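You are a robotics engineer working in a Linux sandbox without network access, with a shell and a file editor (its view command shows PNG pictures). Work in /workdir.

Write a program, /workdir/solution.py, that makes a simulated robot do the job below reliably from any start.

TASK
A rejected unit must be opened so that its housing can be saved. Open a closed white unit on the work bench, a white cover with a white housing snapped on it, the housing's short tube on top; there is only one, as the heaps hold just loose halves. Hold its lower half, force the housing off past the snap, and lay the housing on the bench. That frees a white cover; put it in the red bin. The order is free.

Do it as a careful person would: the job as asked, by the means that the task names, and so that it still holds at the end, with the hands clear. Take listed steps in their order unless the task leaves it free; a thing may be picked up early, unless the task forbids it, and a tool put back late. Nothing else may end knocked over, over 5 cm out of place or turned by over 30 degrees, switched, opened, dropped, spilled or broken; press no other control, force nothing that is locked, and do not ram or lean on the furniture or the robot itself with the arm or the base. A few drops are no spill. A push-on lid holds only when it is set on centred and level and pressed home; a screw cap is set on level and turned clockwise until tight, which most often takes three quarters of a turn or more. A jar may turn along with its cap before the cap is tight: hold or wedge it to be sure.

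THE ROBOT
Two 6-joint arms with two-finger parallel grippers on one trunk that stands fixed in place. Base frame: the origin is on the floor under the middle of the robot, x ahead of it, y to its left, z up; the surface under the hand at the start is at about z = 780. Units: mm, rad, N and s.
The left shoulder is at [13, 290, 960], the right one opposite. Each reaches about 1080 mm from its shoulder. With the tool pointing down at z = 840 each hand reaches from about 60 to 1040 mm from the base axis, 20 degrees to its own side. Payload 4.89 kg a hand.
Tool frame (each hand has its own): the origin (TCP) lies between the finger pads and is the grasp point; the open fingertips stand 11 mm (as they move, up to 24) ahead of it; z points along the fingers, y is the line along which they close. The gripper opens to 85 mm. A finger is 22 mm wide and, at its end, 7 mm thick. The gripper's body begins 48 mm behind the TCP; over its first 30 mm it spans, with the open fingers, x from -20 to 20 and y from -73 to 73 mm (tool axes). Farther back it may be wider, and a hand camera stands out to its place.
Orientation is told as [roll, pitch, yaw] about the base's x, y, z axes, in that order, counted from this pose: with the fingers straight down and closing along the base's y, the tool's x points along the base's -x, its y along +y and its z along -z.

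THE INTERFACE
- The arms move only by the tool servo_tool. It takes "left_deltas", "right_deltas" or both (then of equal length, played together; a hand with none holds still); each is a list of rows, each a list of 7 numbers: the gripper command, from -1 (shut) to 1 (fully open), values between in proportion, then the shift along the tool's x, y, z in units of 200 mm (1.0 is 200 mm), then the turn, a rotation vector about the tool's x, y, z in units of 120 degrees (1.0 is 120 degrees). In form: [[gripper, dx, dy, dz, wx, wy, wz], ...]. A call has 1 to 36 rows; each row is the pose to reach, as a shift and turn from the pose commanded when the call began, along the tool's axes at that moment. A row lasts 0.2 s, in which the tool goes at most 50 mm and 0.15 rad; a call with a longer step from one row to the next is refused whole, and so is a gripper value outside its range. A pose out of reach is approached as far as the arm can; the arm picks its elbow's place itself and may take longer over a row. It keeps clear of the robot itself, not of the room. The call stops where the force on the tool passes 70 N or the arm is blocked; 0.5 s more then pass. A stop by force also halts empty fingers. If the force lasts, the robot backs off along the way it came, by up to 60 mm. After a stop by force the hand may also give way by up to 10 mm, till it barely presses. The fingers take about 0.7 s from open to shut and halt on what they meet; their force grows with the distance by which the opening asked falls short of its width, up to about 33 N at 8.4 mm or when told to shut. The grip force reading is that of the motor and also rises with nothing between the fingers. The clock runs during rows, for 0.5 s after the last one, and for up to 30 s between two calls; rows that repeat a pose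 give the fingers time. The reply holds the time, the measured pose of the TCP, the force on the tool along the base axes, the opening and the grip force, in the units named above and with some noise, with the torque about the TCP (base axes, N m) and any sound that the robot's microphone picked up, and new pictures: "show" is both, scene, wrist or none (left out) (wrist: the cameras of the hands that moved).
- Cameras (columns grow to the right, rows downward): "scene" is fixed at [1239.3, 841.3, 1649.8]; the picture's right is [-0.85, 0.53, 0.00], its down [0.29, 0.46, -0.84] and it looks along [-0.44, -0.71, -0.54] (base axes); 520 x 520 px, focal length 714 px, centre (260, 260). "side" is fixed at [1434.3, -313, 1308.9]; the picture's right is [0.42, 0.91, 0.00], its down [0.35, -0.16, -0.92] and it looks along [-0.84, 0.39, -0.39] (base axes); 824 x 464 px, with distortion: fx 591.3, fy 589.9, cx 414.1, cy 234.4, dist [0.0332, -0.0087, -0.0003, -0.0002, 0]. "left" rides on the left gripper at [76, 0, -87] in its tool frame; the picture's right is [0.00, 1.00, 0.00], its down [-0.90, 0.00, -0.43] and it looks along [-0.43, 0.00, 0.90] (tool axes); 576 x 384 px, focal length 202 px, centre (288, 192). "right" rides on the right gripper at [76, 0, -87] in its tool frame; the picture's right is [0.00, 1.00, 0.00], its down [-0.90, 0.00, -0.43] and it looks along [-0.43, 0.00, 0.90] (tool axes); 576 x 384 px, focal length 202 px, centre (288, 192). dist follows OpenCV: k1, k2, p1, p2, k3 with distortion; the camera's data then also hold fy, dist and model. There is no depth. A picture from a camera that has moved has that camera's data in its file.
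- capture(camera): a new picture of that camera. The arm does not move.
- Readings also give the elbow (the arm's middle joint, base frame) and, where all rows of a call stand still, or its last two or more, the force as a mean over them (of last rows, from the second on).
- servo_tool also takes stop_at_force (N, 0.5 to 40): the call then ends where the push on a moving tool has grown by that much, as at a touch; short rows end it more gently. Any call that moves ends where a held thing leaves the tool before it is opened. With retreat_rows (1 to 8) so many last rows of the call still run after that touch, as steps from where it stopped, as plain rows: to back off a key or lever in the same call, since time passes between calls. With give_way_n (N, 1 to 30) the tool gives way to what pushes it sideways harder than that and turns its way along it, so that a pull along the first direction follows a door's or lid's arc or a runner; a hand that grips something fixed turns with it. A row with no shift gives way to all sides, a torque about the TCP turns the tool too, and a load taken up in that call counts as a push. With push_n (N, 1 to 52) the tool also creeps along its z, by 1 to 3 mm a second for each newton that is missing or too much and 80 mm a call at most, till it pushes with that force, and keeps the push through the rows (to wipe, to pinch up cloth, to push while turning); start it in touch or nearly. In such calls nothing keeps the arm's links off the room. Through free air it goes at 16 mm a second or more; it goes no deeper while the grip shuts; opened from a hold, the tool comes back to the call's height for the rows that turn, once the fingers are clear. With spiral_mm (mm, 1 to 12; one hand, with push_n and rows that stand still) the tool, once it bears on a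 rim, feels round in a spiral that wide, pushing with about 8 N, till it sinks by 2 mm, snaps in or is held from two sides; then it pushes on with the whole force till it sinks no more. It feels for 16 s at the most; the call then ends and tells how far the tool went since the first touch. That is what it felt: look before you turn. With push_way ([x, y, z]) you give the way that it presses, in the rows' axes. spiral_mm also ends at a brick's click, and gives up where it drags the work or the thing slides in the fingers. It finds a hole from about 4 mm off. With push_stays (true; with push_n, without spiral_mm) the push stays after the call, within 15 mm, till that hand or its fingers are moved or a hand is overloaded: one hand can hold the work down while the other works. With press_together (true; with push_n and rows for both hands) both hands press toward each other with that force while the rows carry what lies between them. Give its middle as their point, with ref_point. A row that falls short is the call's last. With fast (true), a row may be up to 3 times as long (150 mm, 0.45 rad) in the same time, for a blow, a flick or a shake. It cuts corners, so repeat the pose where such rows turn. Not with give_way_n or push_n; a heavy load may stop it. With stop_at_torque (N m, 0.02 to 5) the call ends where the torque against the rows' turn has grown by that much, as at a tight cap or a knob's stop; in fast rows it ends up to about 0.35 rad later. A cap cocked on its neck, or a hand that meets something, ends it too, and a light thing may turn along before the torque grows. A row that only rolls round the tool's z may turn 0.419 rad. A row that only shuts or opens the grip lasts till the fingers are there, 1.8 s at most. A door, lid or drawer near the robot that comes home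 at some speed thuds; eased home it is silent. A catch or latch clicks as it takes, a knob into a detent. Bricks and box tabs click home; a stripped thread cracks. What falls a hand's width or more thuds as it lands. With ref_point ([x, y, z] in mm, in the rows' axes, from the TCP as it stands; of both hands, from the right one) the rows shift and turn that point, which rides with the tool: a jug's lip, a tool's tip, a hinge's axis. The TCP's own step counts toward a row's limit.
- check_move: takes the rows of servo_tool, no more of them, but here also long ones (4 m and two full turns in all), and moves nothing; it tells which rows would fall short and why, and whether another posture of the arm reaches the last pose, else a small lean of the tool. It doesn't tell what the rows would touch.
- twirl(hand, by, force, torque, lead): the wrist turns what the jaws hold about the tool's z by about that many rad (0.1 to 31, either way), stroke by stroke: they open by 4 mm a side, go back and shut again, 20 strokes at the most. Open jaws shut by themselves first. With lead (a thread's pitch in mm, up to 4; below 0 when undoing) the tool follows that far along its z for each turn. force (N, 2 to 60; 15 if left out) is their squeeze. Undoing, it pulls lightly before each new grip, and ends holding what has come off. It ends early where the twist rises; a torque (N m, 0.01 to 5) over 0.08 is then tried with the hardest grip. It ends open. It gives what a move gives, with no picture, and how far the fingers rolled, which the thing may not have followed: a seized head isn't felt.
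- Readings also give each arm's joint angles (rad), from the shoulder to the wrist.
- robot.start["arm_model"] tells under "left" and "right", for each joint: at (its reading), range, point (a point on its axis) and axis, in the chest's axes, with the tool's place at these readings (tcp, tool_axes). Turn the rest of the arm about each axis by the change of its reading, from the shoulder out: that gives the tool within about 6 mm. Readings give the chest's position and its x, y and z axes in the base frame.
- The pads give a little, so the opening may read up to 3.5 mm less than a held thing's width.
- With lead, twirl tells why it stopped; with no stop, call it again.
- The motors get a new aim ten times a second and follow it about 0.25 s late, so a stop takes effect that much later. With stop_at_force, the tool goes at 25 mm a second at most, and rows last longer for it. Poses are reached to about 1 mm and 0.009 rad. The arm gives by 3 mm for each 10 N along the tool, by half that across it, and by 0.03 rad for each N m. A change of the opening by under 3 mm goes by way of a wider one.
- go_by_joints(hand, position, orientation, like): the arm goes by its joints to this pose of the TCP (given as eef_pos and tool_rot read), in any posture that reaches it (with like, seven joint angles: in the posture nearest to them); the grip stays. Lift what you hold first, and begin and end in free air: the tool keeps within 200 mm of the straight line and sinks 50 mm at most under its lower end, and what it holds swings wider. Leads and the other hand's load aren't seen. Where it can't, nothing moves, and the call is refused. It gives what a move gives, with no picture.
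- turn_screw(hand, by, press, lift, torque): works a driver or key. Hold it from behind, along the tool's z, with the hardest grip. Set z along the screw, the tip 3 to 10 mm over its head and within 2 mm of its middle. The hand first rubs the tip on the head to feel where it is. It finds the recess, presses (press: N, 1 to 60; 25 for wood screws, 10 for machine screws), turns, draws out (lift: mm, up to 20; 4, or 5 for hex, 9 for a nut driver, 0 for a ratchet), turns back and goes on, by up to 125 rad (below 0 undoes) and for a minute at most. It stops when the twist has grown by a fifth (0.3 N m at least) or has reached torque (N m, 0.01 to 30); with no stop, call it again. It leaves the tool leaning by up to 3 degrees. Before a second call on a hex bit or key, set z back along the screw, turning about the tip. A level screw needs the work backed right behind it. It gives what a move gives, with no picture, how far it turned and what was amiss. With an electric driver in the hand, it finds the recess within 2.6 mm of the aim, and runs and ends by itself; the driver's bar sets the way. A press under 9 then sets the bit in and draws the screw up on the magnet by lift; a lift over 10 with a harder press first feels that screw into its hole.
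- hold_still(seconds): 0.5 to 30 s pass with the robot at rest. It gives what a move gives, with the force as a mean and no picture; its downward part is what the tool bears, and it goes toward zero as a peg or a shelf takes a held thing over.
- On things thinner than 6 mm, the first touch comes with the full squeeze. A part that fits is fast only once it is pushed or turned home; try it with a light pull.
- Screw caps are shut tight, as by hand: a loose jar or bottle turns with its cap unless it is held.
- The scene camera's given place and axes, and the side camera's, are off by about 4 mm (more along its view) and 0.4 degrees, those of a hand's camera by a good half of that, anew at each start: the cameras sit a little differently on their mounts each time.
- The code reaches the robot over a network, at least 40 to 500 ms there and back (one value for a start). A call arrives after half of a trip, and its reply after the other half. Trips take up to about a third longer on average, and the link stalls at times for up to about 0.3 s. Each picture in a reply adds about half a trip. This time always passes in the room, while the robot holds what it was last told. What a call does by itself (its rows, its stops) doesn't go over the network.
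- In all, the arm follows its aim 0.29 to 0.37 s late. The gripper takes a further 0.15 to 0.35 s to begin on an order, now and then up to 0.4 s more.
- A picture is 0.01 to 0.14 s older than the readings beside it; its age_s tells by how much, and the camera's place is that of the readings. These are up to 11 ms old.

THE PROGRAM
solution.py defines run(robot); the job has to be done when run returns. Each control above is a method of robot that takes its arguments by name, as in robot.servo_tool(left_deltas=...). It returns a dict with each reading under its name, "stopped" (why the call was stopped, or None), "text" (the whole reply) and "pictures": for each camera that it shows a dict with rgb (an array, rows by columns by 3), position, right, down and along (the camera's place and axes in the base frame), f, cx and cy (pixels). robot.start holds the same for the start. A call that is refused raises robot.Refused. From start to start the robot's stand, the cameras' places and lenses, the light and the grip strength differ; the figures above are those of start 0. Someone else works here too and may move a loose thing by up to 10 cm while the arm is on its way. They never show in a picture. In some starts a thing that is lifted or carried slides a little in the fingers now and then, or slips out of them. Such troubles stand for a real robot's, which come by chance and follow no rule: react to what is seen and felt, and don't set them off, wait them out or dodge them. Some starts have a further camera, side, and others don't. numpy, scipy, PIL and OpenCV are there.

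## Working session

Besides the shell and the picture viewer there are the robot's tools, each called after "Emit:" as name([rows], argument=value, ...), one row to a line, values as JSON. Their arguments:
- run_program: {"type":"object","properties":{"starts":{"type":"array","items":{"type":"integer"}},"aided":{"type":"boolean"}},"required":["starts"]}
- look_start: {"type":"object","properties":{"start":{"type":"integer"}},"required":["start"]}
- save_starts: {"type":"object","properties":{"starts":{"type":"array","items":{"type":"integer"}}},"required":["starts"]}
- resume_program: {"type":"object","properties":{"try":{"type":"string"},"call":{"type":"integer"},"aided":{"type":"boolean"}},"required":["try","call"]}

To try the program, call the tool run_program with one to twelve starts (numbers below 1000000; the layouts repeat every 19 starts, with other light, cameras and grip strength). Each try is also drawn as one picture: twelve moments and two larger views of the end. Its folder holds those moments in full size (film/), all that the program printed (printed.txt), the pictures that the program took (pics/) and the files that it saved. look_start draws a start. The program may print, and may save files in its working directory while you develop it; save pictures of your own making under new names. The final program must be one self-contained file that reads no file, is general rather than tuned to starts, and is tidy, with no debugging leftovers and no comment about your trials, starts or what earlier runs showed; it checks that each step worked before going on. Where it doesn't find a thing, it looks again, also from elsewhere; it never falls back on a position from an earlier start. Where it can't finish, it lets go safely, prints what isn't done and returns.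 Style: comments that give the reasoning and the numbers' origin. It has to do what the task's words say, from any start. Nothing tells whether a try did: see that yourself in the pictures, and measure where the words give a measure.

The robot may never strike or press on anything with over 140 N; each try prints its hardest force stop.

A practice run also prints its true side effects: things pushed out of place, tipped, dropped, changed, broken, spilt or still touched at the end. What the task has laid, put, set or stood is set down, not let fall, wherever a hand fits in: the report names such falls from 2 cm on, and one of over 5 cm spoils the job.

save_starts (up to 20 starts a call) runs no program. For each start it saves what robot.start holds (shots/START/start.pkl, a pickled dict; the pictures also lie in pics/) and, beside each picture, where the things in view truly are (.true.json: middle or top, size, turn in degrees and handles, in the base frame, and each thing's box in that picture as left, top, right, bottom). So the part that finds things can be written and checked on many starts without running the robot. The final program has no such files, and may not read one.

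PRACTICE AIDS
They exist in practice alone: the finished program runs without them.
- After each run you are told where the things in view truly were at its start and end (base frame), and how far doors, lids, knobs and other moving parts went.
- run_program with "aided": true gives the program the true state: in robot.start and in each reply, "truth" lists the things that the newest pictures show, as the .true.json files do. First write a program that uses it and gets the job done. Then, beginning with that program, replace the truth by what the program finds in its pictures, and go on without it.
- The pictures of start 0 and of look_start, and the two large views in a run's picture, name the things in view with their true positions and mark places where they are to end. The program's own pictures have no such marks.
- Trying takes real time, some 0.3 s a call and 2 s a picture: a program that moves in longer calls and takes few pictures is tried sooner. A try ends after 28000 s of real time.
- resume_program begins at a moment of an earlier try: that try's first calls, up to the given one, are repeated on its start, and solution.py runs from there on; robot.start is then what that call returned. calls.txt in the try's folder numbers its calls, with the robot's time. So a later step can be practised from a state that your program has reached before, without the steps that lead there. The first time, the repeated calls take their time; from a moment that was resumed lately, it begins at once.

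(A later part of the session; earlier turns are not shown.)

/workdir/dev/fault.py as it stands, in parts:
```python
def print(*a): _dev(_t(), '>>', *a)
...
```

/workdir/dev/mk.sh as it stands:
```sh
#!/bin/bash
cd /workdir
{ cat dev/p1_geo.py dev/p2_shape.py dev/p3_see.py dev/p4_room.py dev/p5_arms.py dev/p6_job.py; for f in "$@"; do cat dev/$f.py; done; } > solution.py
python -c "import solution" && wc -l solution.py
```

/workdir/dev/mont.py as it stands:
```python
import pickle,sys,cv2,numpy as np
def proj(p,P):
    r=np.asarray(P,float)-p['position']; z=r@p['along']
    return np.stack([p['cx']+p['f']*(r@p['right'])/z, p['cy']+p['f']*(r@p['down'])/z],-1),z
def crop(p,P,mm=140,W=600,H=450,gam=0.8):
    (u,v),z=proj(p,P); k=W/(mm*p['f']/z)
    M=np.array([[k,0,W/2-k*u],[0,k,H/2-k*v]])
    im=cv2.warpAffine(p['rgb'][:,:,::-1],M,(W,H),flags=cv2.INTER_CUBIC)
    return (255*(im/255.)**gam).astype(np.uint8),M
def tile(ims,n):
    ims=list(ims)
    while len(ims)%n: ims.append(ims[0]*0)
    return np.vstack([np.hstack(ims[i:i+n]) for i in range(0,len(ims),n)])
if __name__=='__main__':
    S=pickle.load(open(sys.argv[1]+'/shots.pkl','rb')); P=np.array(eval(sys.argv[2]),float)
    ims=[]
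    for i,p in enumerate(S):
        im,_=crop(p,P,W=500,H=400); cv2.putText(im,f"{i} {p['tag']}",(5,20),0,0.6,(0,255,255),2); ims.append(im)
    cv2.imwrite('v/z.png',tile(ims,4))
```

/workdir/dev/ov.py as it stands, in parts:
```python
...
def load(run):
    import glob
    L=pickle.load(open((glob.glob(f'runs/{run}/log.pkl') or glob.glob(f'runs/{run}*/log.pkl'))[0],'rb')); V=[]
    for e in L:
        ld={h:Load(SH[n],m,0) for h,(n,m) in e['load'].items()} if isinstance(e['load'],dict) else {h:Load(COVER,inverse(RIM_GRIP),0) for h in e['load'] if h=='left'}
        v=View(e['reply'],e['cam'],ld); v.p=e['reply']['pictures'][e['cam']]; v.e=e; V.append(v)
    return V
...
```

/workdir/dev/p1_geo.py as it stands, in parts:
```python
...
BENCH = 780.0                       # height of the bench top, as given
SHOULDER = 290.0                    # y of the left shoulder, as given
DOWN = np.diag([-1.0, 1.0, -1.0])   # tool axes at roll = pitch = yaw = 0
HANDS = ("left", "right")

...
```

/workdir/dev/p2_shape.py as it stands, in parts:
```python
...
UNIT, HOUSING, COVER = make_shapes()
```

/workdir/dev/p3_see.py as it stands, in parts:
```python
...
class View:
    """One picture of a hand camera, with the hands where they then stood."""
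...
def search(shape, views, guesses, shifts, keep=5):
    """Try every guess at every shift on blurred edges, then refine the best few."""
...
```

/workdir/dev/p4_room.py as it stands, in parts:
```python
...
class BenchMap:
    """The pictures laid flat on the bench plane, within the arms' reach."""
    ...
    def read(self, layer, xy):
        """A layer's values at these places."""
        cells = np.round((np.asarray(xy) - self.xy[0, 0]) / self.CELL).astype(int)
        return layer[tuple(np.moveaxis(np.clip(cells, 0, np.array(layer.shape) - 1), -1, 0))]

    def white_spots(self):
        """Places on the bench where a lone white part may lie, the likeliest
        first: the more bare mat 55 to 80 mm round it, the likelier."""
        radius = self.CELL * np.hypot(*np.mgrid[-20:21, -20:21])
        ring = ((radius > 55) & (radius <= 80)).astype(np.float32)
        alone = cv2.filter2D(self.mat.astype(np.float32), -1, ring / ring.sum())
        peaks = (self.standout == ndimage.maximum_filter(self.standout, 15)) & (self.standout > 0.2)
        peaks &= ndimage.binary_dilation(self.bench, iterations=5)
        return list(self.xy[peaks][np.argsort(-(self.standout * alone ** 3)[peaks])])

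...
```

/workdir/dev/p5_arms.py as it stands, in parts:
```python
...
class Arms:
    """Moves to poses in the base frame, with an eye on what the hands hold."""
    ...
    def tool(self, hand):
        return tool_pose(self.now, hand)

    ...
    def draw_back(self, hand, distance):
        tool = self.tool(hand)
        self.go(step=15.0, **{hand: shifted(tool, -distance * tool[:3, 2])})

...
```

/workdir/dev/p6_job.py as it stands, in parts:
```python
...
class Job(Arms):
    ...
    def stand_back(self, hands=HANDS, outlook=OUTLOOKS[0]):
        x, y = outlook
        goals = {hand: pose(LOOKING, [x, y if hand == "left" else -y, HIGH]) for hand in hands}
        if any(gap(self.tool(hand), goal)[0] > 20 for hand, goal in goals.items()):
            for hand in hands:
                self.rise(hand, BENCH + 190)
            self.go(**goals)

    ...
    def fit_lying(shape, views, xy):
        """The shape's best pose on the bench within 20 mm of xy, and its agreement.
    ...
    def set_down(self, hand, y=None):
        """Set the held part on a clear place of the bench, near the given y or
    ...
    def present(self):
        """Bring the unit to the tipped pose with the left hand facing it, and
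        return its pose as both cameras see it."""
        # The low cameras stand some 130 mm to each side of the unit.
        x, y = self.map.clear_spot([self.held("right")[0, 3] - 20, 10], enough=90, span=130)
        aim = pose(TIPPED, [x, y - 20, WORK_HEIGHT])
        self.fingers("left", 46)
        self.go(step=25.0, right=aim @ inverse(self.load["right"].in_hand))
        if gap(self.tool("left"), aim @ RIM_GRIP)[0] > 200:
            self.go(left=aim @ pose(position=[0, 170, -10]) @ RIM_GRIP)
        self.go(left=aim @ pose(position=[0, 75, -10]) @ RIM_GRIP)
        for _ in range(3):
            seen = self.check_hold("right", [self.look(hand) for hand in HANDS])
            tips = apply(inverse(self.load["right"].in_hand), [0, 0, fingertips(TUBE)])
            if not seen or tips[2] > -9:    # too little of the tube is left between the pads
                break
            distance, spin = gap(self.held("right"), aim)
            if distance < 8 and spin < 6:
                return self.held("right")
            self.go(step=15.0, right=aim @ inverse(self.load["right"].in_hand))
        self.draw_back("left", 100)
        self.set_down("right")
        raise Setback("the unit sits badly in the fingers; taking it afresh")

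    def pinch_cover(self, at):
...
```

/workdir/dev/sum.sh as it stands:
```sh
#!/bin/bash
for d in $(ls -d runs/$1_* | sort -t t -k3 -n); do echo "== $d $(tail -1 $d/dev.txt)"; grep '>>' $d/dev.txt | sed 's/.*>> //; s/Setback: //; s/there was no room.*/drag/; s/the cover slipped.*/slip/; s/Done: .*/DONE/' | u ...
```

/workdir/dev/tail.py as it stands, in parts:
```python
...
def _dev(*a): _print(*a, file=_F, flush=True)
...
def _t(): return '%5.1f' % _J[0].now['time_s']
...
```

```bash
cd /workdir; ls shots | tr '\n' ' '; cat > dev/t19.py <<'EOF'
import sys,glob,json; sys.path.insert(0,'dev')
from ov import *
from multiprocessing import Pool
def one(d):
    s=pickle.load(open(d+'/start.pkl','rb'))
    views=[View(s,h,{}) for h in HANDS]
    m=BenchMap(views)
    radius = m.CELL * np.hypot(*np.mgrid[-20:21, -20:21])
    ring = ((radius > 55) & (radius <= 80)).astype(np.float32)
    alone = cv2.filter2D(m.mat.astype(np.float32), -1, ring / ring.sum())
    out=[]
    for xy in m.white_spots()[:4]:
        at,sc=Job.fit_lying(UNIT,views,xy)
        out.append('(%d,%d) a%.2f s%.2f f%.2f'%(xy[0],xy[1],m.read(alone,xy),m.read(m.standout,xy),sc))
    return d,out
if __name__=='__main__':
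    ds=sorted(glob.glob('shots/*'),key=lambda d:int(d.split('/')[1]))
    with Pool(4) as p:
        for d,o in p.map(one,ds): print(d,' | '.join(o))
EOF
time python dev/t19.py
```

```text
0 1 10 11 12 13 14 15 16 17 18 2 3 4 5 6 7 8 9 shots/0 (656,-168) a0.87 s0.60 f0.52 | (784,144) a0.73 s0.40 f0.26 | (780,4) a0.79 s0.26 f0.24 | (820,-144) a0.54 s0.45 f0.29
shots/1 (604,-168) a0.91 s0.71 f0.55 | (736,144) a0.74 s0.41 f0.18 | (872,552) a0.55 s0.54 f0.23 | (804,348) a0.57 s0.43 f0.26
shots/2 (556,-164) a0.89 s0.60 f0.51 | (812,-408) a0.71 s0.51 f0.24 | (680,144) a0.74 s0.36 f0.20 | (784,-528) a0.77 s0.31 f0.21
shots/3 (656,-164) a0.89 s0.68 f0.53 | (784,144) a0.73 s0.43 f0.22 | (824,-144) a0.54 s0.45 f0.29 | (1000,-452) a0.52 s0.45 f0.12
shots/4 (604,-168) a0.90 s0.62 f0.58 | (736,144) a0.72 s0.42 f0.20 | (800,352) a0.61 s0.44 f0.30 | (772,-144) a0.55 s0.48 f0.31
shots/5 (552,-164) a0.96 s0.60 f0.56 | (820,552) a0.80 s0.85 f0.26 | (600,204) a0.92 s0.32 f0.11 | (792,-380) a0.72 s0.52 f0.18
shots/6 (656,-168) a0.89 s0.62 f0.52 | (788,148) a0.73 s0.43 f0.26 | (1148,288) a0.55 s0.58 f0.44 | (924,-392) a0.62 s0.35 f0.12
shots/7 (604,-160) a0.89 s0.62 f0.53 | (876,568) a0.77 s0.47 f0.36 | (736,144) a0.74 s0.42 f0.22 | (724,4) a0.72 s0.21 f0.25
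shots/8 (552,-164) a0.92 s0.63 f0.56 | (604,208) a0.95 s0.25 f0.10 | (720,-140) a0.67 s0.52 f0.28 | (772,-536) a0.68 s0.42 f0.27
shots/9 (660,-164) a0.86 s0.68 f0.54 | (788,144) a0.73 s0.42 f0.22 | (784,0) a0.72 s0.23 f0.24 | (856,356) a0.58 s0.39 f0.29
shots/10 (600,-164) a0.89 s0.62 f0.54 | (736,144) a0.74 s0.42 f0.23 | (724,0) a0.82 s0.24 f0.20 | (860,560) a0.60 s0.59 f0.22
shots/11 (552,-164) a0.92 s0.59 f0.59 | (796,-520) a0.82 s0.40 f0.16 | (684,148) a0.75 s0.39 f0.22 | (812,560) a0.59 s0.65 f0.21
shots/12 (604,-168) a0.89 s0.63 f0.55 | (868,-392) a0.77 s0.36 f0.20 | (736,144) a0.73 s0.40 f0.25 | (732,4) a0.78 s0.25 f0.22
shots/13 (552,-160) a0.90 s0.63 f0.59 | (792,-376) a0.65 s0.58 f0.16 | (688,140) a0.73 s0.34 f0.19 | (756,348) a0.58 s0.51 f0.28
shots/14 (604,-168) a0.91 s0.66 f0.54 | (728,144) a0.74 s0.38 f0.17 | (772,-148) a0.55 s0.48 f0.24 | (800,352) a0.58 s0.40 f0.28
shots/15 (556,-168) a0.91 s0.59 f0.58 | (836,-436) a0.86 s0.46 f0.19 | (684,140) a0.74 s0.40 f0.22 | (1028,-496) a0.56 s0.72 f0.24
shots/16 (552,-168) a0.86 s0.60 f0.58 | (684,148) a0.73 s0.37 f0.21 | (1000,-508) a0.60 s0.63 f0.09 | (1004,-448) a0.58 s0.60 f0.25
shots/17 (556,-164) a0.91 s0.64 f0.57 | (688,144) a0.74 s0.39 f0.21 | (820,560) a0.54 s0.68 f0.26 | (756,356) a0.57 s0.49 f0.30
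shots/18 (552,-168) a0.90 s0.65 f0.58 | (652,256) a0.98 s0.23 f0.11 | (688,144) a0.73 s0.32 f0.20 | (824,556) a0.54 s0.70 f0.19
real	1m5.774s
user	2m0.769s
sys	0m3.199s
```

```bash
cd /workdir; python - <<'EOF'
p='dev/p4_room.py'; s=open(p).read()
s=s.replace("""        peaks &= ndimage.binary_dilation(self.bench, iterations=5)
""","""        peaks &= ndimage.binary_dilation(self.bench, iterations=5) & (np.linalg.norm(self.xy, axis=2) < REACH)
""")
open(p,'w').write(s)
p='dev/p1_geo.py'; s=open(p).read()
s=s.replace("""SHOULDER = 290.0                    # y of the left shoulder, as given
""","""SHOULDER = 290.0                    # y of the left shoulder, as given
REACH = 1040.0                      # of a hand that points down, as given
""")
open(p,'w').write(s)
EOF
sed "s/= CASES/= [('lean',(39,1,80,0)),('lean',(48,1,62,15)),('lean',(57,1,50,-15)),('lean',(44,1,70,-30))]/; s/{TAG}/e/" dev/fault.py > dev/fault1.py; dev/mk.sh tail fault1; rm -f dev.txt
```

```text
1374 solution.py
```

Emit:
run_program(starts=[1,2,3,5], aided=true)

```text
start 1: the program ran to its end; ended at 341 s after 164 calls; force stops 1, the hardest at 70 N; side effects: none; picture: runs/027_start1/film.png
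truly, at the start (base frame, mm): plastic cover middle [591.0, -157.0, 789.0], turned -89.0 degrees; reject bin middle [900.0, 115.0, 842.0], turned -90.0 degrees; spray bottle trigger middle [770.0, -354.0, 1005.0], turned to -0.0 degrees (shut 0.0, open 20.0); plastic cover middle [805.0, 367.0, 805.0], turned -71.0 degrees; plastic housing middle [595.0, -147.0, 814.0], turned -89.0 degrees
truly, at the end (base frame, mm): plastic cover middle [936.0, 91.0, 793.0], turned 89.0 degrees; reject bin middle [914.0, 114.0, 842.0], turned -92.0 degrees; spray bottle trigger middle [770.0, -354.0, 1005.0], turned to -0.0 degrees (shut 0.0, open 20.0); plastic housing middle [579.0, -113.0, 797.0], turned -90.0 degrees; spray bottle middle [770.0, -390.0, 915.0], turned -90.0 degrees
truly, parts that move: spray bottle trigger turns from 0 (shut) to 20 (open) degrees: -0 at the start, -0 to -0 on the way, -0 at the end; ink pad lid turns from 180 (shut) to 0 (open) degrees: -0 at the start, -0 to -0 on the way, -0 at the end

start 2: the program ran to its end; ended at 264 s after 150 calls; force stops 0; side effects: none; picture: runs/027_start2/film.png
truly, at the start (base frame, mm): plastic cover middle [541.0, -157.0, 789.0], turned -89.0 degrees; reject bin middle [850.0, 115.0, 842.0], turned -90.0 degrees; spray bottle trigger middle [720.0, -353.0, 1005.0], turned to -0.0 degrees (shut 0.0, open 20.0); plastic housing middle [545.0, -147.0, 814.0], turned -89.0 degrees; spray bottle middle [720.0, -390.0, 915.0], turned -90.0 degrees
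truly, at the end (base frame, mm): plastic cover middle [849.0, 95.0, 793.0], turned 91.0 degrees; reject bin middle [851.0, 115.0, 842.0], turned -90.0 degrees; spray bottle trigger middle [720.0, -353.0, 1005.0], turned to -0.0 degrees (shut 0.0, open 20.0); plastic housing middle [512.0, -115.0, 797.0], turned -89.0 degrees; spray bottle middle [720.0, -390.0, 915.0], turned -90.0 degrees
truly, parts that move: spray bottle trigger turns from 0 (shut) to 20 (open) degrees: -0 at the start, -0 to -0 on the way, -0 at the end; ink pad lid turns from 180 (shut) to 0 (open) degrees: -0 at the start, -0 to -0 on the way, -0 at the end

start 3: the program ran to its end; ended at 321 s after 183 calls; force stops 0; side effects: none; picture: runs/027_start3/film.png
truly, at the start (base frame, mm): plastic cover middle [641.0, -157.0, 789.0], turned -89.0 degrees; reject bin middle [950.0, 115.0, 842.0], turned -90.0 degrees; spray bottle trigger middle [820.0, -354.0, 1005.0], turned to -0.0 degrees (shut 0.0, open 20.0)
truly, at the end (base frame, mm): plastic cover middle [947.0, 95.0, 793.0], turned 91.0 degrees; reject bin middle [950.0, 115.0, 842.0], turned -90.0 degrees; plastic housing middle [566.0, -113.0, 797.0], turned -89.0 degrees; spray bottle trigger middle [820.0, -354.0, 1005.0], turned to -0.0 degrees (shut 0.0, open 20.0)
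truly, parts that move: spray bottle trigger turns from 0 (shut) to 20 (open) degrees: -0 at the start, -0 to -0 on the way, -0 at the end; ink pad lid turns from 180 (shut) to 0 (open) degrees: -0 at the start, -0 to -0 on the way, -0 at the end; top bench drawer unit drawer slides from 0 (shut) to 455 (open) mm: 0 at the start, 0 to 0 on the way, 0 at the end

start 5: the program ran to its end; ended at 772 s after 338 calls; force stops 0; side effects: none; picture: runs/027_start5/film.png
truly, at the start (base frame, mm): plastic cover middle [541.0, -157.0, 789.0], turned -89.0 degrees; reject bin middle [850.0, 115.0, 842.0], turned -90.0 degrees; spray bottle trigger middle [720.0, -353.0, 1005.0], turned to -0.0 degrees (shut 0.0, open 20.0); plastic housing middle [545.0, -147.0, 814.0], turned -89.0 degrees
truly, at the end (base frame, mm): plastic cover middle [843.0, 86.0, 793.0], turned 80.0 degrees; reject bin middle [853.0, 111.0, 842.0], turned -88.0 degrees; spray bottle trigger middle [720.0, -353.0, 1005.0], turned to -0.0 degrees (shut 0.0, open 20.0); plastic housing middle [505.0, -110.0, 797.0], turned -91.0 degrees; spray bottle middle [720.0, -390.0, 915.0], turned -90.0 degrees
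truly, parts that move: spray bottle trigger turns from 0 (shut) to 20 (open) degrees: -0 at the start, -0 to -0 on the way, -0 at the end; ink pad lid turns from 180 (shut) to 0 (open) degrees: -0 at the start, -0 to -0 on the way, -0 at the end; top bench drawer unit drawer slides from 0 (shut) to 455 (open) mm: 0 at the start, 0 to 0 on the way, 0 at the end
```

```bash
cd /workdir; dev/sum.sh 027; grep -v '^ *[0-9.]* search' runs/027_start1/dev.txt | cut -c1-190 | tail -42; grep -n -i "stop" runs/027_start1/calls.txt | tail -8 | cut -c1-250
```

```text
== runs/027_start1 time 340.5
 stopped in row 5 (left hand): the force on the tool passed its limit at 70 N (the readings are from after the stop); the commanded pose is now the measured one; slip x2; drag; DONE;
== runs/027_start2 time 264.1
 stopped in row 1 (right hand): the held thing left the tool; the commanded pose is now the measured one; stood against the wall; DONE;
== runs/027_start3 time 320.5
 the right hand fell short of its aim x6; the unit sits badly in the fingers; taking it afresh; slip; DONE;
== runs/027_start5 time 771.5
 the unit slipped out of the right hand; slip x3; the unit sits badly in the fingers; taking it afresh; stood against the wall; the cover is no longer where it was; the left hand fell short of its aim x2; the bin has been moved; slip; DONE;
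110.5 >> Setback: stopped in row 5 (left hand): the force on the tool passed its limit at 70 N (the readings are from after the stop); the commanded pose is now the measured one
112.7 plan_bin [  0.    0.  153.3] [  0.  -30.  153.3] z[ 33.  -25.9 -90.8] x[ -8.9 -96.6  24.3]
118.6 lost {'cover': array([680.5, 106.4, 915.9])} stopped in row 16 (left hand): the held thing left the tool; the commanded pose is now the measured one
118.6 >> Setback: the cover slipped out of the left hand
143.7 hover cover [701.1 171.9 790.6] n[  2.1   2.9 -99.9] u[-45.8 -88.8  -3.5]
143.7 flats_grasp [688.6 178.3 798.3] z[   0.    0. -100.]
159.2 fingers left 63.9
164.0 lost {'cover': array([701.9, 172.7, 871.3])} stopped in row 4 (left hand): the held thing left the tool; the commanded pose is now the measured one
164.0 >> Setback: the cover slipped out of the left hand
173.0 find_bin v[11] [909.8 114.4] -1.6
173.0 white_in_bin 1468
176.2 find_bin v[12] [911.4 114. ] -1.4
176.2 white_in_bin 504
179.4 find_bin v[13] [910.8 113.8] -1.6
179.4 white_in_bin 3880
184.3 fit_leaning 0.34 [-150.8   22.2   12.6] n[-52.1  -6.4  85.1] top 45
211.1 hover cover [751.1 141.8 789.2] n[  4.3 -13.7  99. ] u[-46.7 -87.9 -10.2]
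211.1 flats_grasp None
221.9 fingers left 0.0
237.0 touch [array([756.7, 135.8, 814.3])] [[-1.4, -0.6, 0.2]]
240.5 pushed [700.4 130.3 812.5] [4.1, 0.0, 5.0]
243.9 pushed [647.  124.7 812.7] [2.7, -0.8, 2.5]
246.6 drag_clear [760.7 131.7 831.6] -> [649.8 125.1 797.6]
246.6 >> Setback: there was no room to take the cover; it has been slid into the open
273.3 hover cover [645.7 134.7 788.7] n[  2.4 -18.4  98.3] u[-65.4 -74.6 -12.3]
273.3 flats_grasp [656.3 125.  798.3] z[   0.    0. -100.]
288.6 fingers left 64.2
292.6 plan_bin [-10.  -12.  115.5] [-10.  -27.  115.5] z[ 16.8 -25.9 -95.1] x[ -4.5 -96.6  25.5]
296.9 check_hold left True off [-4.2 -1.9 21.1] rot [   2.9 -112.6   -3.7]
296.9 find_bin v[21] [912.2 115.5] -1.4
296.9 plan_bin [  0.  -15.  117.9] [  0.  -30.  117.9] z[ 33.  -25.9 -90.8] x[ -8.9 -96.6  24.3]
305.0 find_bin v[22] [929.8 112.9] -2.0
315.9 pushed [927.5  83.3 817.5] [0.0, -0.1, 3.4]
315.9 lower_onto left True 4.0
329.3 find_bin v[23] [919.1 111.5] -2.3
329.3 white_in_bin 5672
332.4 find_bin v[24] [919.8 112.4] -2.3
332.4 white_in_bin 5808
335.6 find_bin v[25] [915.9 115.5] -3.1
335.6 white_in_bin 9600
340.5 >> Done: housing on the bench, cover in the red bin.
time 340.5
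```

```bash
cd /workdir; grep -v '^ *[0-9.]* \(search\|find_bin\|plan_bin\|white_in\|pushed\|touch\)' runs/027_start5/dev.txt | cut -c1-170 | tail -62
```

```text
CASE ('lean', (44, 1, 70, -30)) /workdir/runs/027_start5
 15.6 hover unit [ 543.1 -148.6  805.1] n[14.2 15.6 97.7] u[ 99.   -0.8 -14.3]
 29.5 fingers right 25.7
 36.1 lost {'unit': array([532.5, -33.1, 843.4])} stopped in row 8 (right hand): the held thing left the tool; the commanded pose is now the measured one
 38.3 >> Setback: the unit slipped out of the right hand
 63.6 hover unit [538.3 -88.8 805.2] n[15.7 14.6 97.7] u[ 98.4 -10.4 -14.3]
 75.7 fingers right 25.8
 89.0 check_hold right True off [-3.2  0.8  5.4] rot [ 0.8  2.2 -1. ]
114.3 fingers left 63.9
114.3 miss 5.3 tcp [  0.4   9.4 -47.9]
118.5 lost {'cover': array([517.9,  13.9, 831.1])} stopped in row 3 (left hand): the held thing left the tool; the commanded pose is now the measured one
121.6 >> Setback: the cover slipped out of the left hand
131.2 check_hold right True off [-3.1  1.2  7.8] rot [ 1.5  4.  -4. ]
153.6 fingers left 63.7
153.6 miss 5.5 tcp [ -0.    9.1 -47.1]
159.4 lost {'cover': array([503.4,   9.6, 828.8])} None
161.7 >> Setback: the cover slipped out of the left hand
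171.3 check_hold right True off [-2.1  1.6  9.5] rot [ 1.9  2.9 -7.5]
193.6 fingers left 63.8
193.6 miss 5.6 tcp [ -0.1   9.2 -47.6]
197.8 lost {'cover': array([501.3,   9.3, 830.1])} stopped in row 3 (left hand): the held thing left the tool; the commanded pose is now the measured one
200.5 >> Setback: the cover slipped out of the left hand
210.2 check_hold right True off [-2.2  1.9 13.7] rot [  2.2   4.6 -13.9]
215.8 check_hold right True off [1.8 1.1 7.3] rot [  2.1   2.4 -13.7]
226.1 lower_onto right True 1.1
232.5 >> Setback: the unit sits badly in the fingers; taking it afresh
259.0 hover unit [507.9   9.1 805.1] n[12.3 16.9 97.8] u[ 98.7   8.1 -13.8]
273.5 fingers right 25.7
287.1 check_hold right True off [-4.5  1.3  5.3] rot [ 0.9  3.4 -0.6]
308.6 fingers left 64.0
308.6 miss 5.4 tcp [  0.1   9.  -47.8]
313.8 pull pop True
317.8 check_hold right True off [ 0.6  0.9 -1.8] rot [ 0.8 -0.3 -0.1]
327.3 lower_onto right True 1.7
360.1 >> Setback: stood against the wall
380.4 fit_leaning 0.56 [-152.9  -30.1   37.8] n[ 86.1   2.2 -50.8] top 71
385.7 fingers left 0.2
453.4 >> Setback: the cover is no longer where it was
476.3 fit_leaning 0.55 [-151.2  -29.7   37.2] n[ 87.5  -4.8 -48.1] top 71
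481.6 fingers left 0.0
543.4 >> Setback: the left hand fell short of its aim
562.9 fit_leaning 0.55 [-149.7  -28.7   38.2] n[ 89.6  -2.8 -44.2] top 73
568.5 fingers left 0.2
635.0 >> Setback: the left hand fell short of its aim
654.5 fit_leaning 0.51 [-147.1  -31.    38.9] n[ 91.7  -3.2 -39.8] top 75
659.9 fingers left 0.1
713.0 hover cover [659.2  81.7 788.8] n[-14.8  10.6  98.3] u[ -3.7  99.3 -11.3]
713.0 flats_grasp [644.8  81.5 798.3] z[   0.    0. -100.]
727.4 fingers left 63.7
737.2 check_hold left True off [-4.3 -2.3 23.6] rot [   3.6 -113.5   -4.7]
748.8 >> Setback: the bin has been moved
752.6 lost {'cover': array([709.2, 103.4, 898.8])} stopped in row 8 (left hand): the held thing left the tool; the commanded pose is now the measured one
752.6 >> Setback: the cover slipped out of the left hand
771.5 >> Done: housing on the bench, cover in the red bin.
time 771.5
```

```bash
cd /workdir; grep -v '^ *[0-9.]* \(find_bin\|plan_bin\|white_in\|pushed\|touch\)' runs/027_start3/dev.txt | cut -c1-170 | head -48; sed -n 8,36p runs/027_start3/calls.txt | cut -c1-200
```

```text
CASE ('lean', (57, 1, 50, -15)) /workdir/runs/027_start3
  1.1 search unit v[0, 1] 0.54 [ 648.4 -142.4  829.8] n[11.5 14.  98.3] u[ 99.3  -0.2 -11.6]
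 12.8 search unit v[2] 0.67 [ 646.7 -140.6  831.5] n[14.3 16.1 97.6] u[ 99.   -1.5 -14.2]
 12.8 search unit v[2] 0.67 [ 646.7 -140.6  831.5] n[14.1 16.1 97.7] u[ 99.   -1.5 -14.1]
 12.8 hover unit [ 642.7 -147.6  805.3] n[14.3 16.1 97.6] u[ 99.   -1.5 -14.2]
 21.1 fingers right 25.6
 32.1 search unit v[3, 4] 0.50 [628.1  -3.4 857.8] n[ -2.  -88.8  46. ] u[100.   -1.8   0.9]
 32.1 check_hold right True off [ 2.4  1.4 13.4] rot [  0.9 -17.8   0.3]
 36.4 search unit v[5] 0.65 [628.   -5.1 857.7] n[ -1.7 -90.5  42.5] u[100.   -1.7   0.5]
 36.4 check_hold right True off [ 3.9  1.5 12.1] rot [  0.7 -20.    0.5]
 44.1 >> Setback: the right hand fell short of its aim
 49.7 search unit v[6, 7] 0.50 [612.6  -9.9 867.5] n[ -1.8 -69.   72.3] u[100.   -1.4   1.1]
 49.7 check_hold right True off [ 2.3  1.8 13.4] rot [  1.3 -18.7   0.6]
 54.1 search unit v[8] 0.68 [612.6 -11.6 869.1] n[ -1.3 -69.8  71.6] u[100.   -1.4   0.4]
 54.1 check_hold right True off [ 3.2  1.8 11.2] rot [  1.  -19.3   0.8]
 61.9 >> Setback: the right hand fell short of its aim
 67.8 search unit v[9, 10] 0.51 [596.5 -10.1 865.9] n[ -1.2 -70.2  71.2] u[100.   -0.6   1.1]
 67.8 check_hold right True off [ 2.5  1.6 13.9] rot [  1.6 -19.2   0.8]
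 72.1 search unit v[11] 0.69 [596.5 -11.9 867.8] n[ -0.6 -70.6  70.8] u[100.   -0.3   0.6]
 72.1 check_hold right True off [ 3.5  1.7 11.4] rot [  1.2 -19.6   0.8]
 80.1 >> Setback: the right hand fell short of its aim
 86.0 search unit v[12, 13] 0.51 [579.5  -9.4 866. ] n[  0.3 -69.6  71.8] u[100.    0.2  -0.3]
 86.0 check_hold right True off [ 2.   1.4 14. ] rot [  1.1 -18.7   0.7]
 90.3 search unit v[14] 0.67 [579.5 -11.5 867.7] n[  0.3 -70.9  70.5] u[100.   -0.2  -0.5]
 90.3 check_hold right True off [ 3.4  1.6 11.5] rot [  1.1 -19.7   1. ]
 98.0 >> Setback: the right hand fell short of its aim
103.7 search unit v[15, 16] 0.50 [576.6  -9.7 866.1] n[ -0.3 -70.5  70.9] u[100.   -0.4  -0. ]
103.7 check_hold right True off [ 2.3  1.6 14.3] rot [  1.3 -19.7   0.9]
107.9 search unit v[17] 0.67 [576.3 -11.5 868.1] n[ -0.8 -70.5  70.9] u[100.   -0.9   0.2]
107.9 check_hold right True off [ 3.4  1.8 11.6] rot [  1.6 -19.7   1.1]
116.1 >> Setback: the right hand fell short of its aim
122.0 search unit v[18, 19] 0.50 [576.2  -9.9 866.6] n[  1.2 -68.7  72.7] u[100.    1.4  -0.3]
122.0 check_hold right True off [ 1.7  1.4 14. ] rot [  1.  -18.    0.6]
126.2 search unit v[20] 0.66 [576.3 -11.8 867.9] n[  1.8 -70.   71.4] u[100.    1.4  -1.2]
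126.2 check_hold right True off [ 3.1  1.4 11.9] rot [  0.6 -19.1   0.9]
133.9 >> Setback: the right hand fell short of its aim
139.7 search unit v[21, 22] 0.51 [576.   -9.7 866.1] n[ -0.8 -69.7  71.7] u[100.   -0.3   0.8]
139.7 check_hold right True off [ 1.8  1.4 14.3] rot [  1.  -18.6   0.8]
144.0 search unit v[23] 0.66 [576.  -11.9 868.3] n[ -0.9 -70.2  71.2] u[100.   -0.6   0.7]
144.0 check_hold right True off [ 2.9  1.5 11.3] rot [  1. -19.   1.]
152.4 lower_onto right True 0.6
158.0 >> Setback: the unit sits badly in the fingers; taking it afresh
168.7 search unit v[24, 25] 0.47 [580.   13.7 832. ] n[10.4 12.8 98.6] u[ 99.5  -0.4 -10.5]
180.3 search unit v[26] 0.68 [579.9  14.8 831.4] n[13.3 15.9 97.8] u[ 99.1  -1.1 -13.3]
180.3 search unit v[26] 0.68 [579.8  14.8 831.4] n[12.9 15.9 97.9] u[ 99.2  -1.  -12.9]
180.3 hover unit [576.2   7.9 805.1] n[12.9 15.9 97.9] u[ 99.2  -1.  -12.9]
190.5 fingers right 25.7
201.7 search unit v[27, 28] 0.49 [563.2  -9.5 867.6] n[  0.4 -68.2  73.2] u[100.    1.3   0.6]
8 15.7 s check_move
9 16.8 s servo_tool
10 19.4 s servo_tool
11 21.1 s servo_tool
12 22.6 s servo_tool
13 24.3 s servo_tool
14 26.8 s servo_tool
15 30.7 s servo_tool
16 32.1 s servo_tool
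17 32.2 s capture
18 32.4 s capture
19 36.4 s servo_tool
20 36.5 s capture
21 40.4 s servo_tool
22 41.5 s servo_tool
23 44.1 s servo_tool
24 45.8 s servo_tool
25 48.3 s servo_tool
26 49.7 s servo_tool
27 49.8 s capture
28 50.0 s capture
29 54.1 s servo_tool
30 54.2 s capture
31 57.5 s servo_tool
32 60.2 s servo_tool
33 61.9 s servo_tool
34 63.6 s servo_tool
35 66.3 s servo_tool
36 67.8 s servo_tool
```

View /workdir/runs/027_start3/film.png

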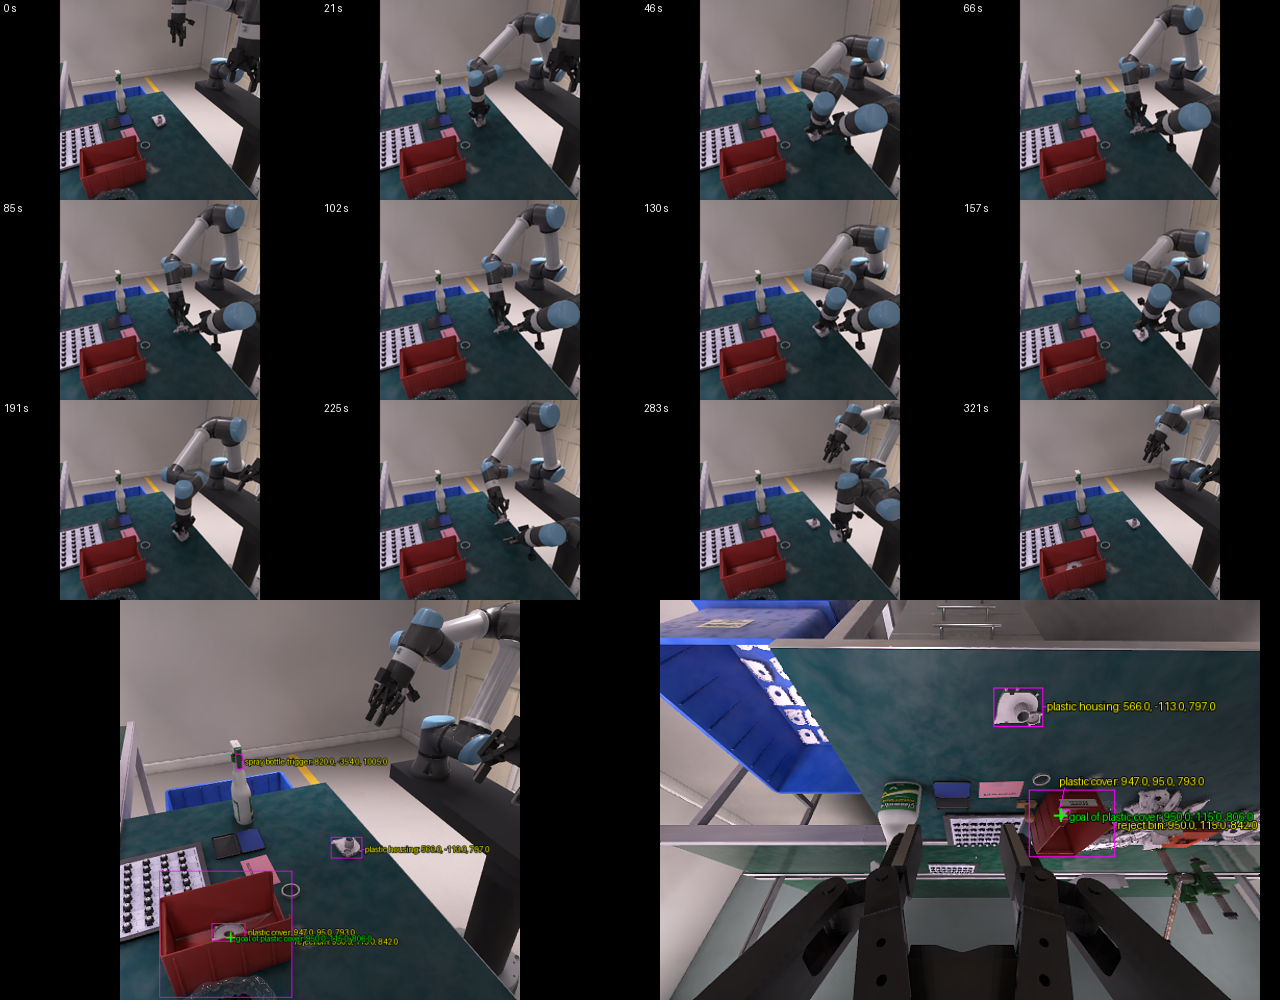

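```bash
cd /workdir; python - <<'EOF'
import glob,re
n=0;bad=[]
rows=[]
for d in sorted(glob.glob('runs/0*/dev.txt')):
    L=open(d).read().split('\n')
    for i,l in enumerate(L):
        if ' miss ' in l and 'tcp' in l:
            n+=1
            m=re.search(r'miss ([-\d.]+) tcp \[(.*)\]',l)
            ok='pull pop' in L[i+1]
            rows.append((d,float(m.group(1)),[float(x) for x in m.group(2).split()],ok,L[i+1][:150]))
print(n)
import numpy as np
for r in rows:
    if not r[3]: print(r[0][5:-8],r[1],r[2],r[4])
ok=np.array([[r[1]]+r[2] for r in rows if r[3]])
print(len(ok),ok.mean(0),ok.std(0),ok.min(0),ok.max(0))
EOF
ls runs/027_start3; grep -c . runs/027_start3/printed.txt; head -c 600 runs/027_start3/printed.txt
```

```text
85
017_start27 -0.3 [0.1, 9.6, -47.6]  68.2 lost {'cover': array([521.3,  12.8, 830. ])} stopped in row 3 (left hand): the held thing left the tool; the commanded pose is now the measured 
023_start7 1.5 [0.1, 9.6, -48.1]  66.5 >> Setback: the snap didn't give
023_start9 0.5 [0.5, 9.7, -47.6] 139.5 lost {'unit': array([579.4, -19.9, 872.3])} None
027_start5 5.3 [0.4, 9.4, -47.9] 118.5 lost {'cover': array([517.9,  13.9, 831.1])} stopped in row 3 (left hand): the held thing left the tool; the commanded pose is now the measured 
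027_start5 5.5 [-0.0, 9.1, -47.1] 159.4 lost {'cover': array([503.4,   9.6, 828.8])} None
027_start5 5.6 [-0.1, 9.2, -47.6] 197.8 lost {'cover': array([501.3,   9.3, 830.1])} stopped in row 3 (left hand): the held thing left the tool; the commanded pose is now the measured 
79 [ 2.23037975e+00  2.91139241e-02  9.27594937e+00 -4.74708861e+01] [1.33666451 0.57592016 0.74105897 0.77200248] [ -0.7  -1.3   4.4 -51.3] [  5.4   1.8  10.5 -43. ]
calls.txt
dev.txt
film
film.png
log.pkl
pics
printed.txt
solution.py
0
```

```bash
cd /workdir; python - <<'EOF'
import glob,pickle,re
import numpy as np
seen={}
for d in sorted(glob.glob('runs/0*/log.pkl')):
    st=int(re.search(r'start(\d+)',d).group(1))
    if st in seen: continue
    try: L=pickle.load(open(d,'rb'))
    except Exception as e: continue
    g=[(e['reply']['right_grip_force']) for e in L if isinstance(e['load'],dict) and 'right' in e['load']]
    h=[(e['reply']['left_grip_force']) for e in L if isinstance(e['load'],dict) and 'left' in e['load']]
    if g and h: seen[st]=(np.median(g),np.median(h))
print(' '.join('%d:%.0f/%.0f'%(k,*v) for k,v in sorted(seen.items())))
EOF
grep -n "pull" dev/tail.py
```

```text
0:33/33 1:40/39 2:28/28 3:38/38 4:30/30 5:26/24 6:39/38 7:36/35 8:35/35 9:32/32 10:22/21 11:44/45 12:29/29 13:38/37 14:30/30 15:41/40 19:36/35 20:28/27 21:30/30 22:25/25 23:44/43 24:43/42 25:41/40 26:21/21 27:41/40 28:38/37 29:30/30 30:23/23
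58:_wrap(Job, 'pull', lambda r, s, at: f"pop {s.heard_pop}")
```

```bash
cd /workdir; cat >> dev/tail.py <<'EOF'
_pl4 = Arms.play
def _pl5(self, paths, touch=None, push=None):
    try: return _pl4(self, paths, touch, push)
    finally:
        if any('pull' == f.name for f in __import__('traceback').extract_stack()):
            n = self.now
            _dev(_t(), ' step', 'R', np.array(n.get('right_mean force', n['right_ft_force'])), 'L', np.array(n.get('left_mean force', n['left_ft_force'])), 'T', 100 * np.array(n['left_wrist_torque']), 'open', n['left_opening'], n['right_opening'], 'grip', n['left_grip_force'], 'd', self.tool('right')[:3, 3] - self.tool('left')[:3, 3], n.get('heard'))
        elif 'would' in str(self.now.get('text')) or 'short' in str(self.now.get('text')): _dev(_t(), 'TEXT', self.now['text'][:300].replace('\n', ' '))
Arms.play = _pl5
EOF
python - <<'EOF'
p='/workdir/dev/p6_job.py'; s=open(p).read()
s=s.replace("""        self.draw_back("left", 100)
        self.set_down("right")
""","""        self.draw_back("left", 100)
        self.stand_back(["left"])       # the right hand may have to lean far its way
        self.set_down("right")
""")
open(p,'w').write(s)
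EOF
dev/mk.sh tail; rm -f dev.txt
```

```text
1319 solution.py
```

Emit:
run_program(starts=[5,10,26,30], aided=true)

```text
start 5: the program ran to its end; ended at 204 s after 96 calls; force stops 0; side effects: none; picture: runs/028_start5/film.png
truly, at the start (base frame, mm): plastic cover middle [541.0, -157.0, 789.0], turned -89.0 degrees; reject bin middle [850.0, 115.0, 842.0], turned -90.0 degrees; spray bottle trigger middle [720.0, -353.0, 1005.0], turned to -0.0 degrees (shut 0.0, open 20.0); plastic housing middle [545.0, -147.0, 814.0], turned -89.0 degrees
truly, at the end (base frame, mm): plastic cover middle [818.0, 124.0, 793.0], turned 146.0 degrees; reject bin middle [850.0, 115.0, 842.0], turned -90.0 degrees; spray bottle trigger middle [720.0, -353.0, 1005.0], turned to -0.0 degrees (shut 0.0, open 20.0); plastic housing middle [516.0, -111.0, 797.0], turned -90.0 degrees; spray bottle middle [720.0, -390.0, 915.0], turned -90.0 degrees
truly, parts that move: spray bottle trigger turns from 0 (shut) to 20 (open) degrees: -0 at the start, -0 to -0 on the way, -0 at the end; ink pad lid turns from 180 (shut) to 0 (open) degrees: -0 at the start, -0 to -0 on the way, -0 at the end; top bench drawer unit drawer slides from 0 (shut) to 455 (open) mm: 0 at the start, 0 to 0 on the way, 0 at the end
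Setback: stopped in row 1 (right hand): the held thing left the tool; the commanded pose is now the measured one
Setback: the cover slipped out of the left hand
Done: housing on the bench, cover in the red bin.

start 10: the program ran to its end; ended at 291 s after 171 calls; force stops 0; side effects: none; picture: runs/028_start10/film.png
truly, at the start (base frame, mm): plastic cover middle [591.0, -157.0, 789.0], turned -89.0 degrees; reject bin middle [900.0, 115.0, 842.0], turned -90.0 degrees; spray bottle trigger middle [770.0, -354.0, 1005.0], turned to -0.0 degrees (shut 0.0, open 20.0); plastic housing middle [595.0, -147.0, 814.0], turned -89.0 degrees; spray bottle middle [770.0, -390.0, 915.0], turned -90.0 degrees
truly, at the end (base frame, mm): plastic cover middle [916.0, 139.0, 793.0], turned -88.0 degrees; reject bin middle [900.0, 115.0, 842.0], turned -90.0 degrees; spray bottle trigger middle [770.0, -354.0, 1005.0], turned to -0.0 degrees (shut 0.0, open 20.0); plastic housing middle [573.0, -115.0, 797.0], turned -89.0 degrees; spray bottle middle [770.0, -390.0, 915.0], turned -90.0 degrees
truly, parts that move: spray bottle trigger turns from 0 (shut) to 20 (open) degrees: -0 at the start, -0 to -0 on the way, -0 at the end; ink pad lid turns from 180 (shut) to 0 (open) degrees: -0 at the start, -0 to -0 on the way, -0 at the end
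Setback: the cover slipped out of the left hand
Setback: the cover slipped out of the left hand
Setback: the cover slipped out of the left hand
Setback: the bin has been moved
Done: housing on the bench, cover in the red bin.

start 26: the program ran to its end; ended at 487 s after 194 calls; force stops 0; side effects: none; picture: runs/028_start26/film.png
truly, at the start (base frame, mm): plastic cover middle [591.0, -157.0, 789.0], turned -89.0 degrees; reject bin middle [900.0, 115.0, 842.0], turned -90.0 degrees; spray bottle trigger middle [770.0, -354.0, 1005.0], turned to -0.0 degrees (shut 0.0, open 20.0); plastic housing middle [595.0, -147.0, 814.0], turned -89.0 degrees; spray bottle middle [770.0, -390.0, 915.0], turned -90.0 degrees
truly, at the end (base frame, mm): plastic cover middle [578.0, 77.0, 789.0], turned -83.0 degrees; reject bin middle [900.0, 115.0, 842.0], turned -90.0 degrees; spray bottle trigger middle [770.0, -354.0, 1005.0], turned to -0.0 degrees (shut 0.0, open 20.0); plastic housing middle [579.0, -112.0, 797.0], turned -86.0 degrees; spray bottle middle [770.0, -390.0, 915.0], turned -90.0 degrees
truly, parts that move: spray bottle trigger turns from 0 (shut) to 20 (open) degrees: -0 at the start, -0 to -0 on the way, -0 at the end; ink pad lid turns from 180 (shut) to 0 (open) degrees: -0 at the start, -0 to -0 on the way, -0 at the end; top bench drawer unit drawer slides from 0 (shut) to 455 (open) mm: 0 at the start, 0 to 0 on the way, 0 at the end
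Setback: the cover slipped out of the left hand
Setback: the cover is not to be seen
Setback: the cover is no longer where it was
Setback: the cover is no longer where it was
Setback: the cover is no longer where it was
Setback: the cover is no longer where it was
Setback: the cover is no longer where it was
Setback: the cover is not to be seen
Setback: the cover is no longer where it was
Setback: the cover is no longer where it was
Setback: the cover is no longer where it was
Not done: putting the cover in the red bin

start 30: the program ran to its end; ended at 453 s after 183 calls; force stops 0; side effects: none; picture: runs/028_start30/film.png
truly, at the start (base frame, mm): plastic cover middle [541.0, -157.0, 789.0], turned -89.0 degrees; reject bin middle [850.0, 115.0, 842.0], turned -90.0 degrees; spray bottle trigger middle [720.0, -353.0, 1005.0], turned to -0.0 degrees (shut 0.0, open 20.0); spray bottle middle [720.0, -390.0, 915.0], turned -90.0 degrees; plastic housing middle [545.0, -147.0, 814.0], turned -89.0 degrees; ink pad middle [729.0, -250.0, 784.0], turned -90.0 degrees; ink pad lid middle [803.0, -250.0, 783.0], turned to -0.0 degrees (shut 180.0, open 0.0); empty tape core middle [680.0, 0.0, 785.0], turned -90.0 degrees; lot card middle [735.0, -105.0, 781.0], turned -87.0 degrees
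truly, at the end (base frame, mm): plastic cover middle [522.0, 108.0, 789.0], turned -79.0 degrees; reject bin middle [850.0, 115.0, 842.0], turned -90.0 degrees; spray bottle trigger middle [720.0, -353.0, 1005.0], turned to -0.0 degrees (shut 0.0, open 20.0); plastic housing middle [523.0, -112.0, 797.0], turned -91.0 degrees; spray bottle middle [720.0, -390.0, 915.0], turned -90.0 degrees
truly, parts that move: spray bottle trigger turns from 0 (shut) to 20 (open) degrees: -0 at the start, -0 to -0 on the way, -0 at the end; ink pad lid turns from 180 (shut) to 0 (open) degrees: -0 at the start, -0 to -0 on the way, -0 at the end
Setback: the cover slipped out of the left hand
Setback: the cover is no longer where it was
Setback: the cover is no longer where it was
Setback: the cover is not to be seen
Setback: the cover is no longer where it was
Setback: the cover is not to be seen
Setback: the cover is no longer where it was
Setback: the cover is no longer where it was
Setback: the cover is no longer where it was
Setback: the cover is not to be seen
Setback: the cover is no longer where it was
Not done: putting the cover in the red bin
```

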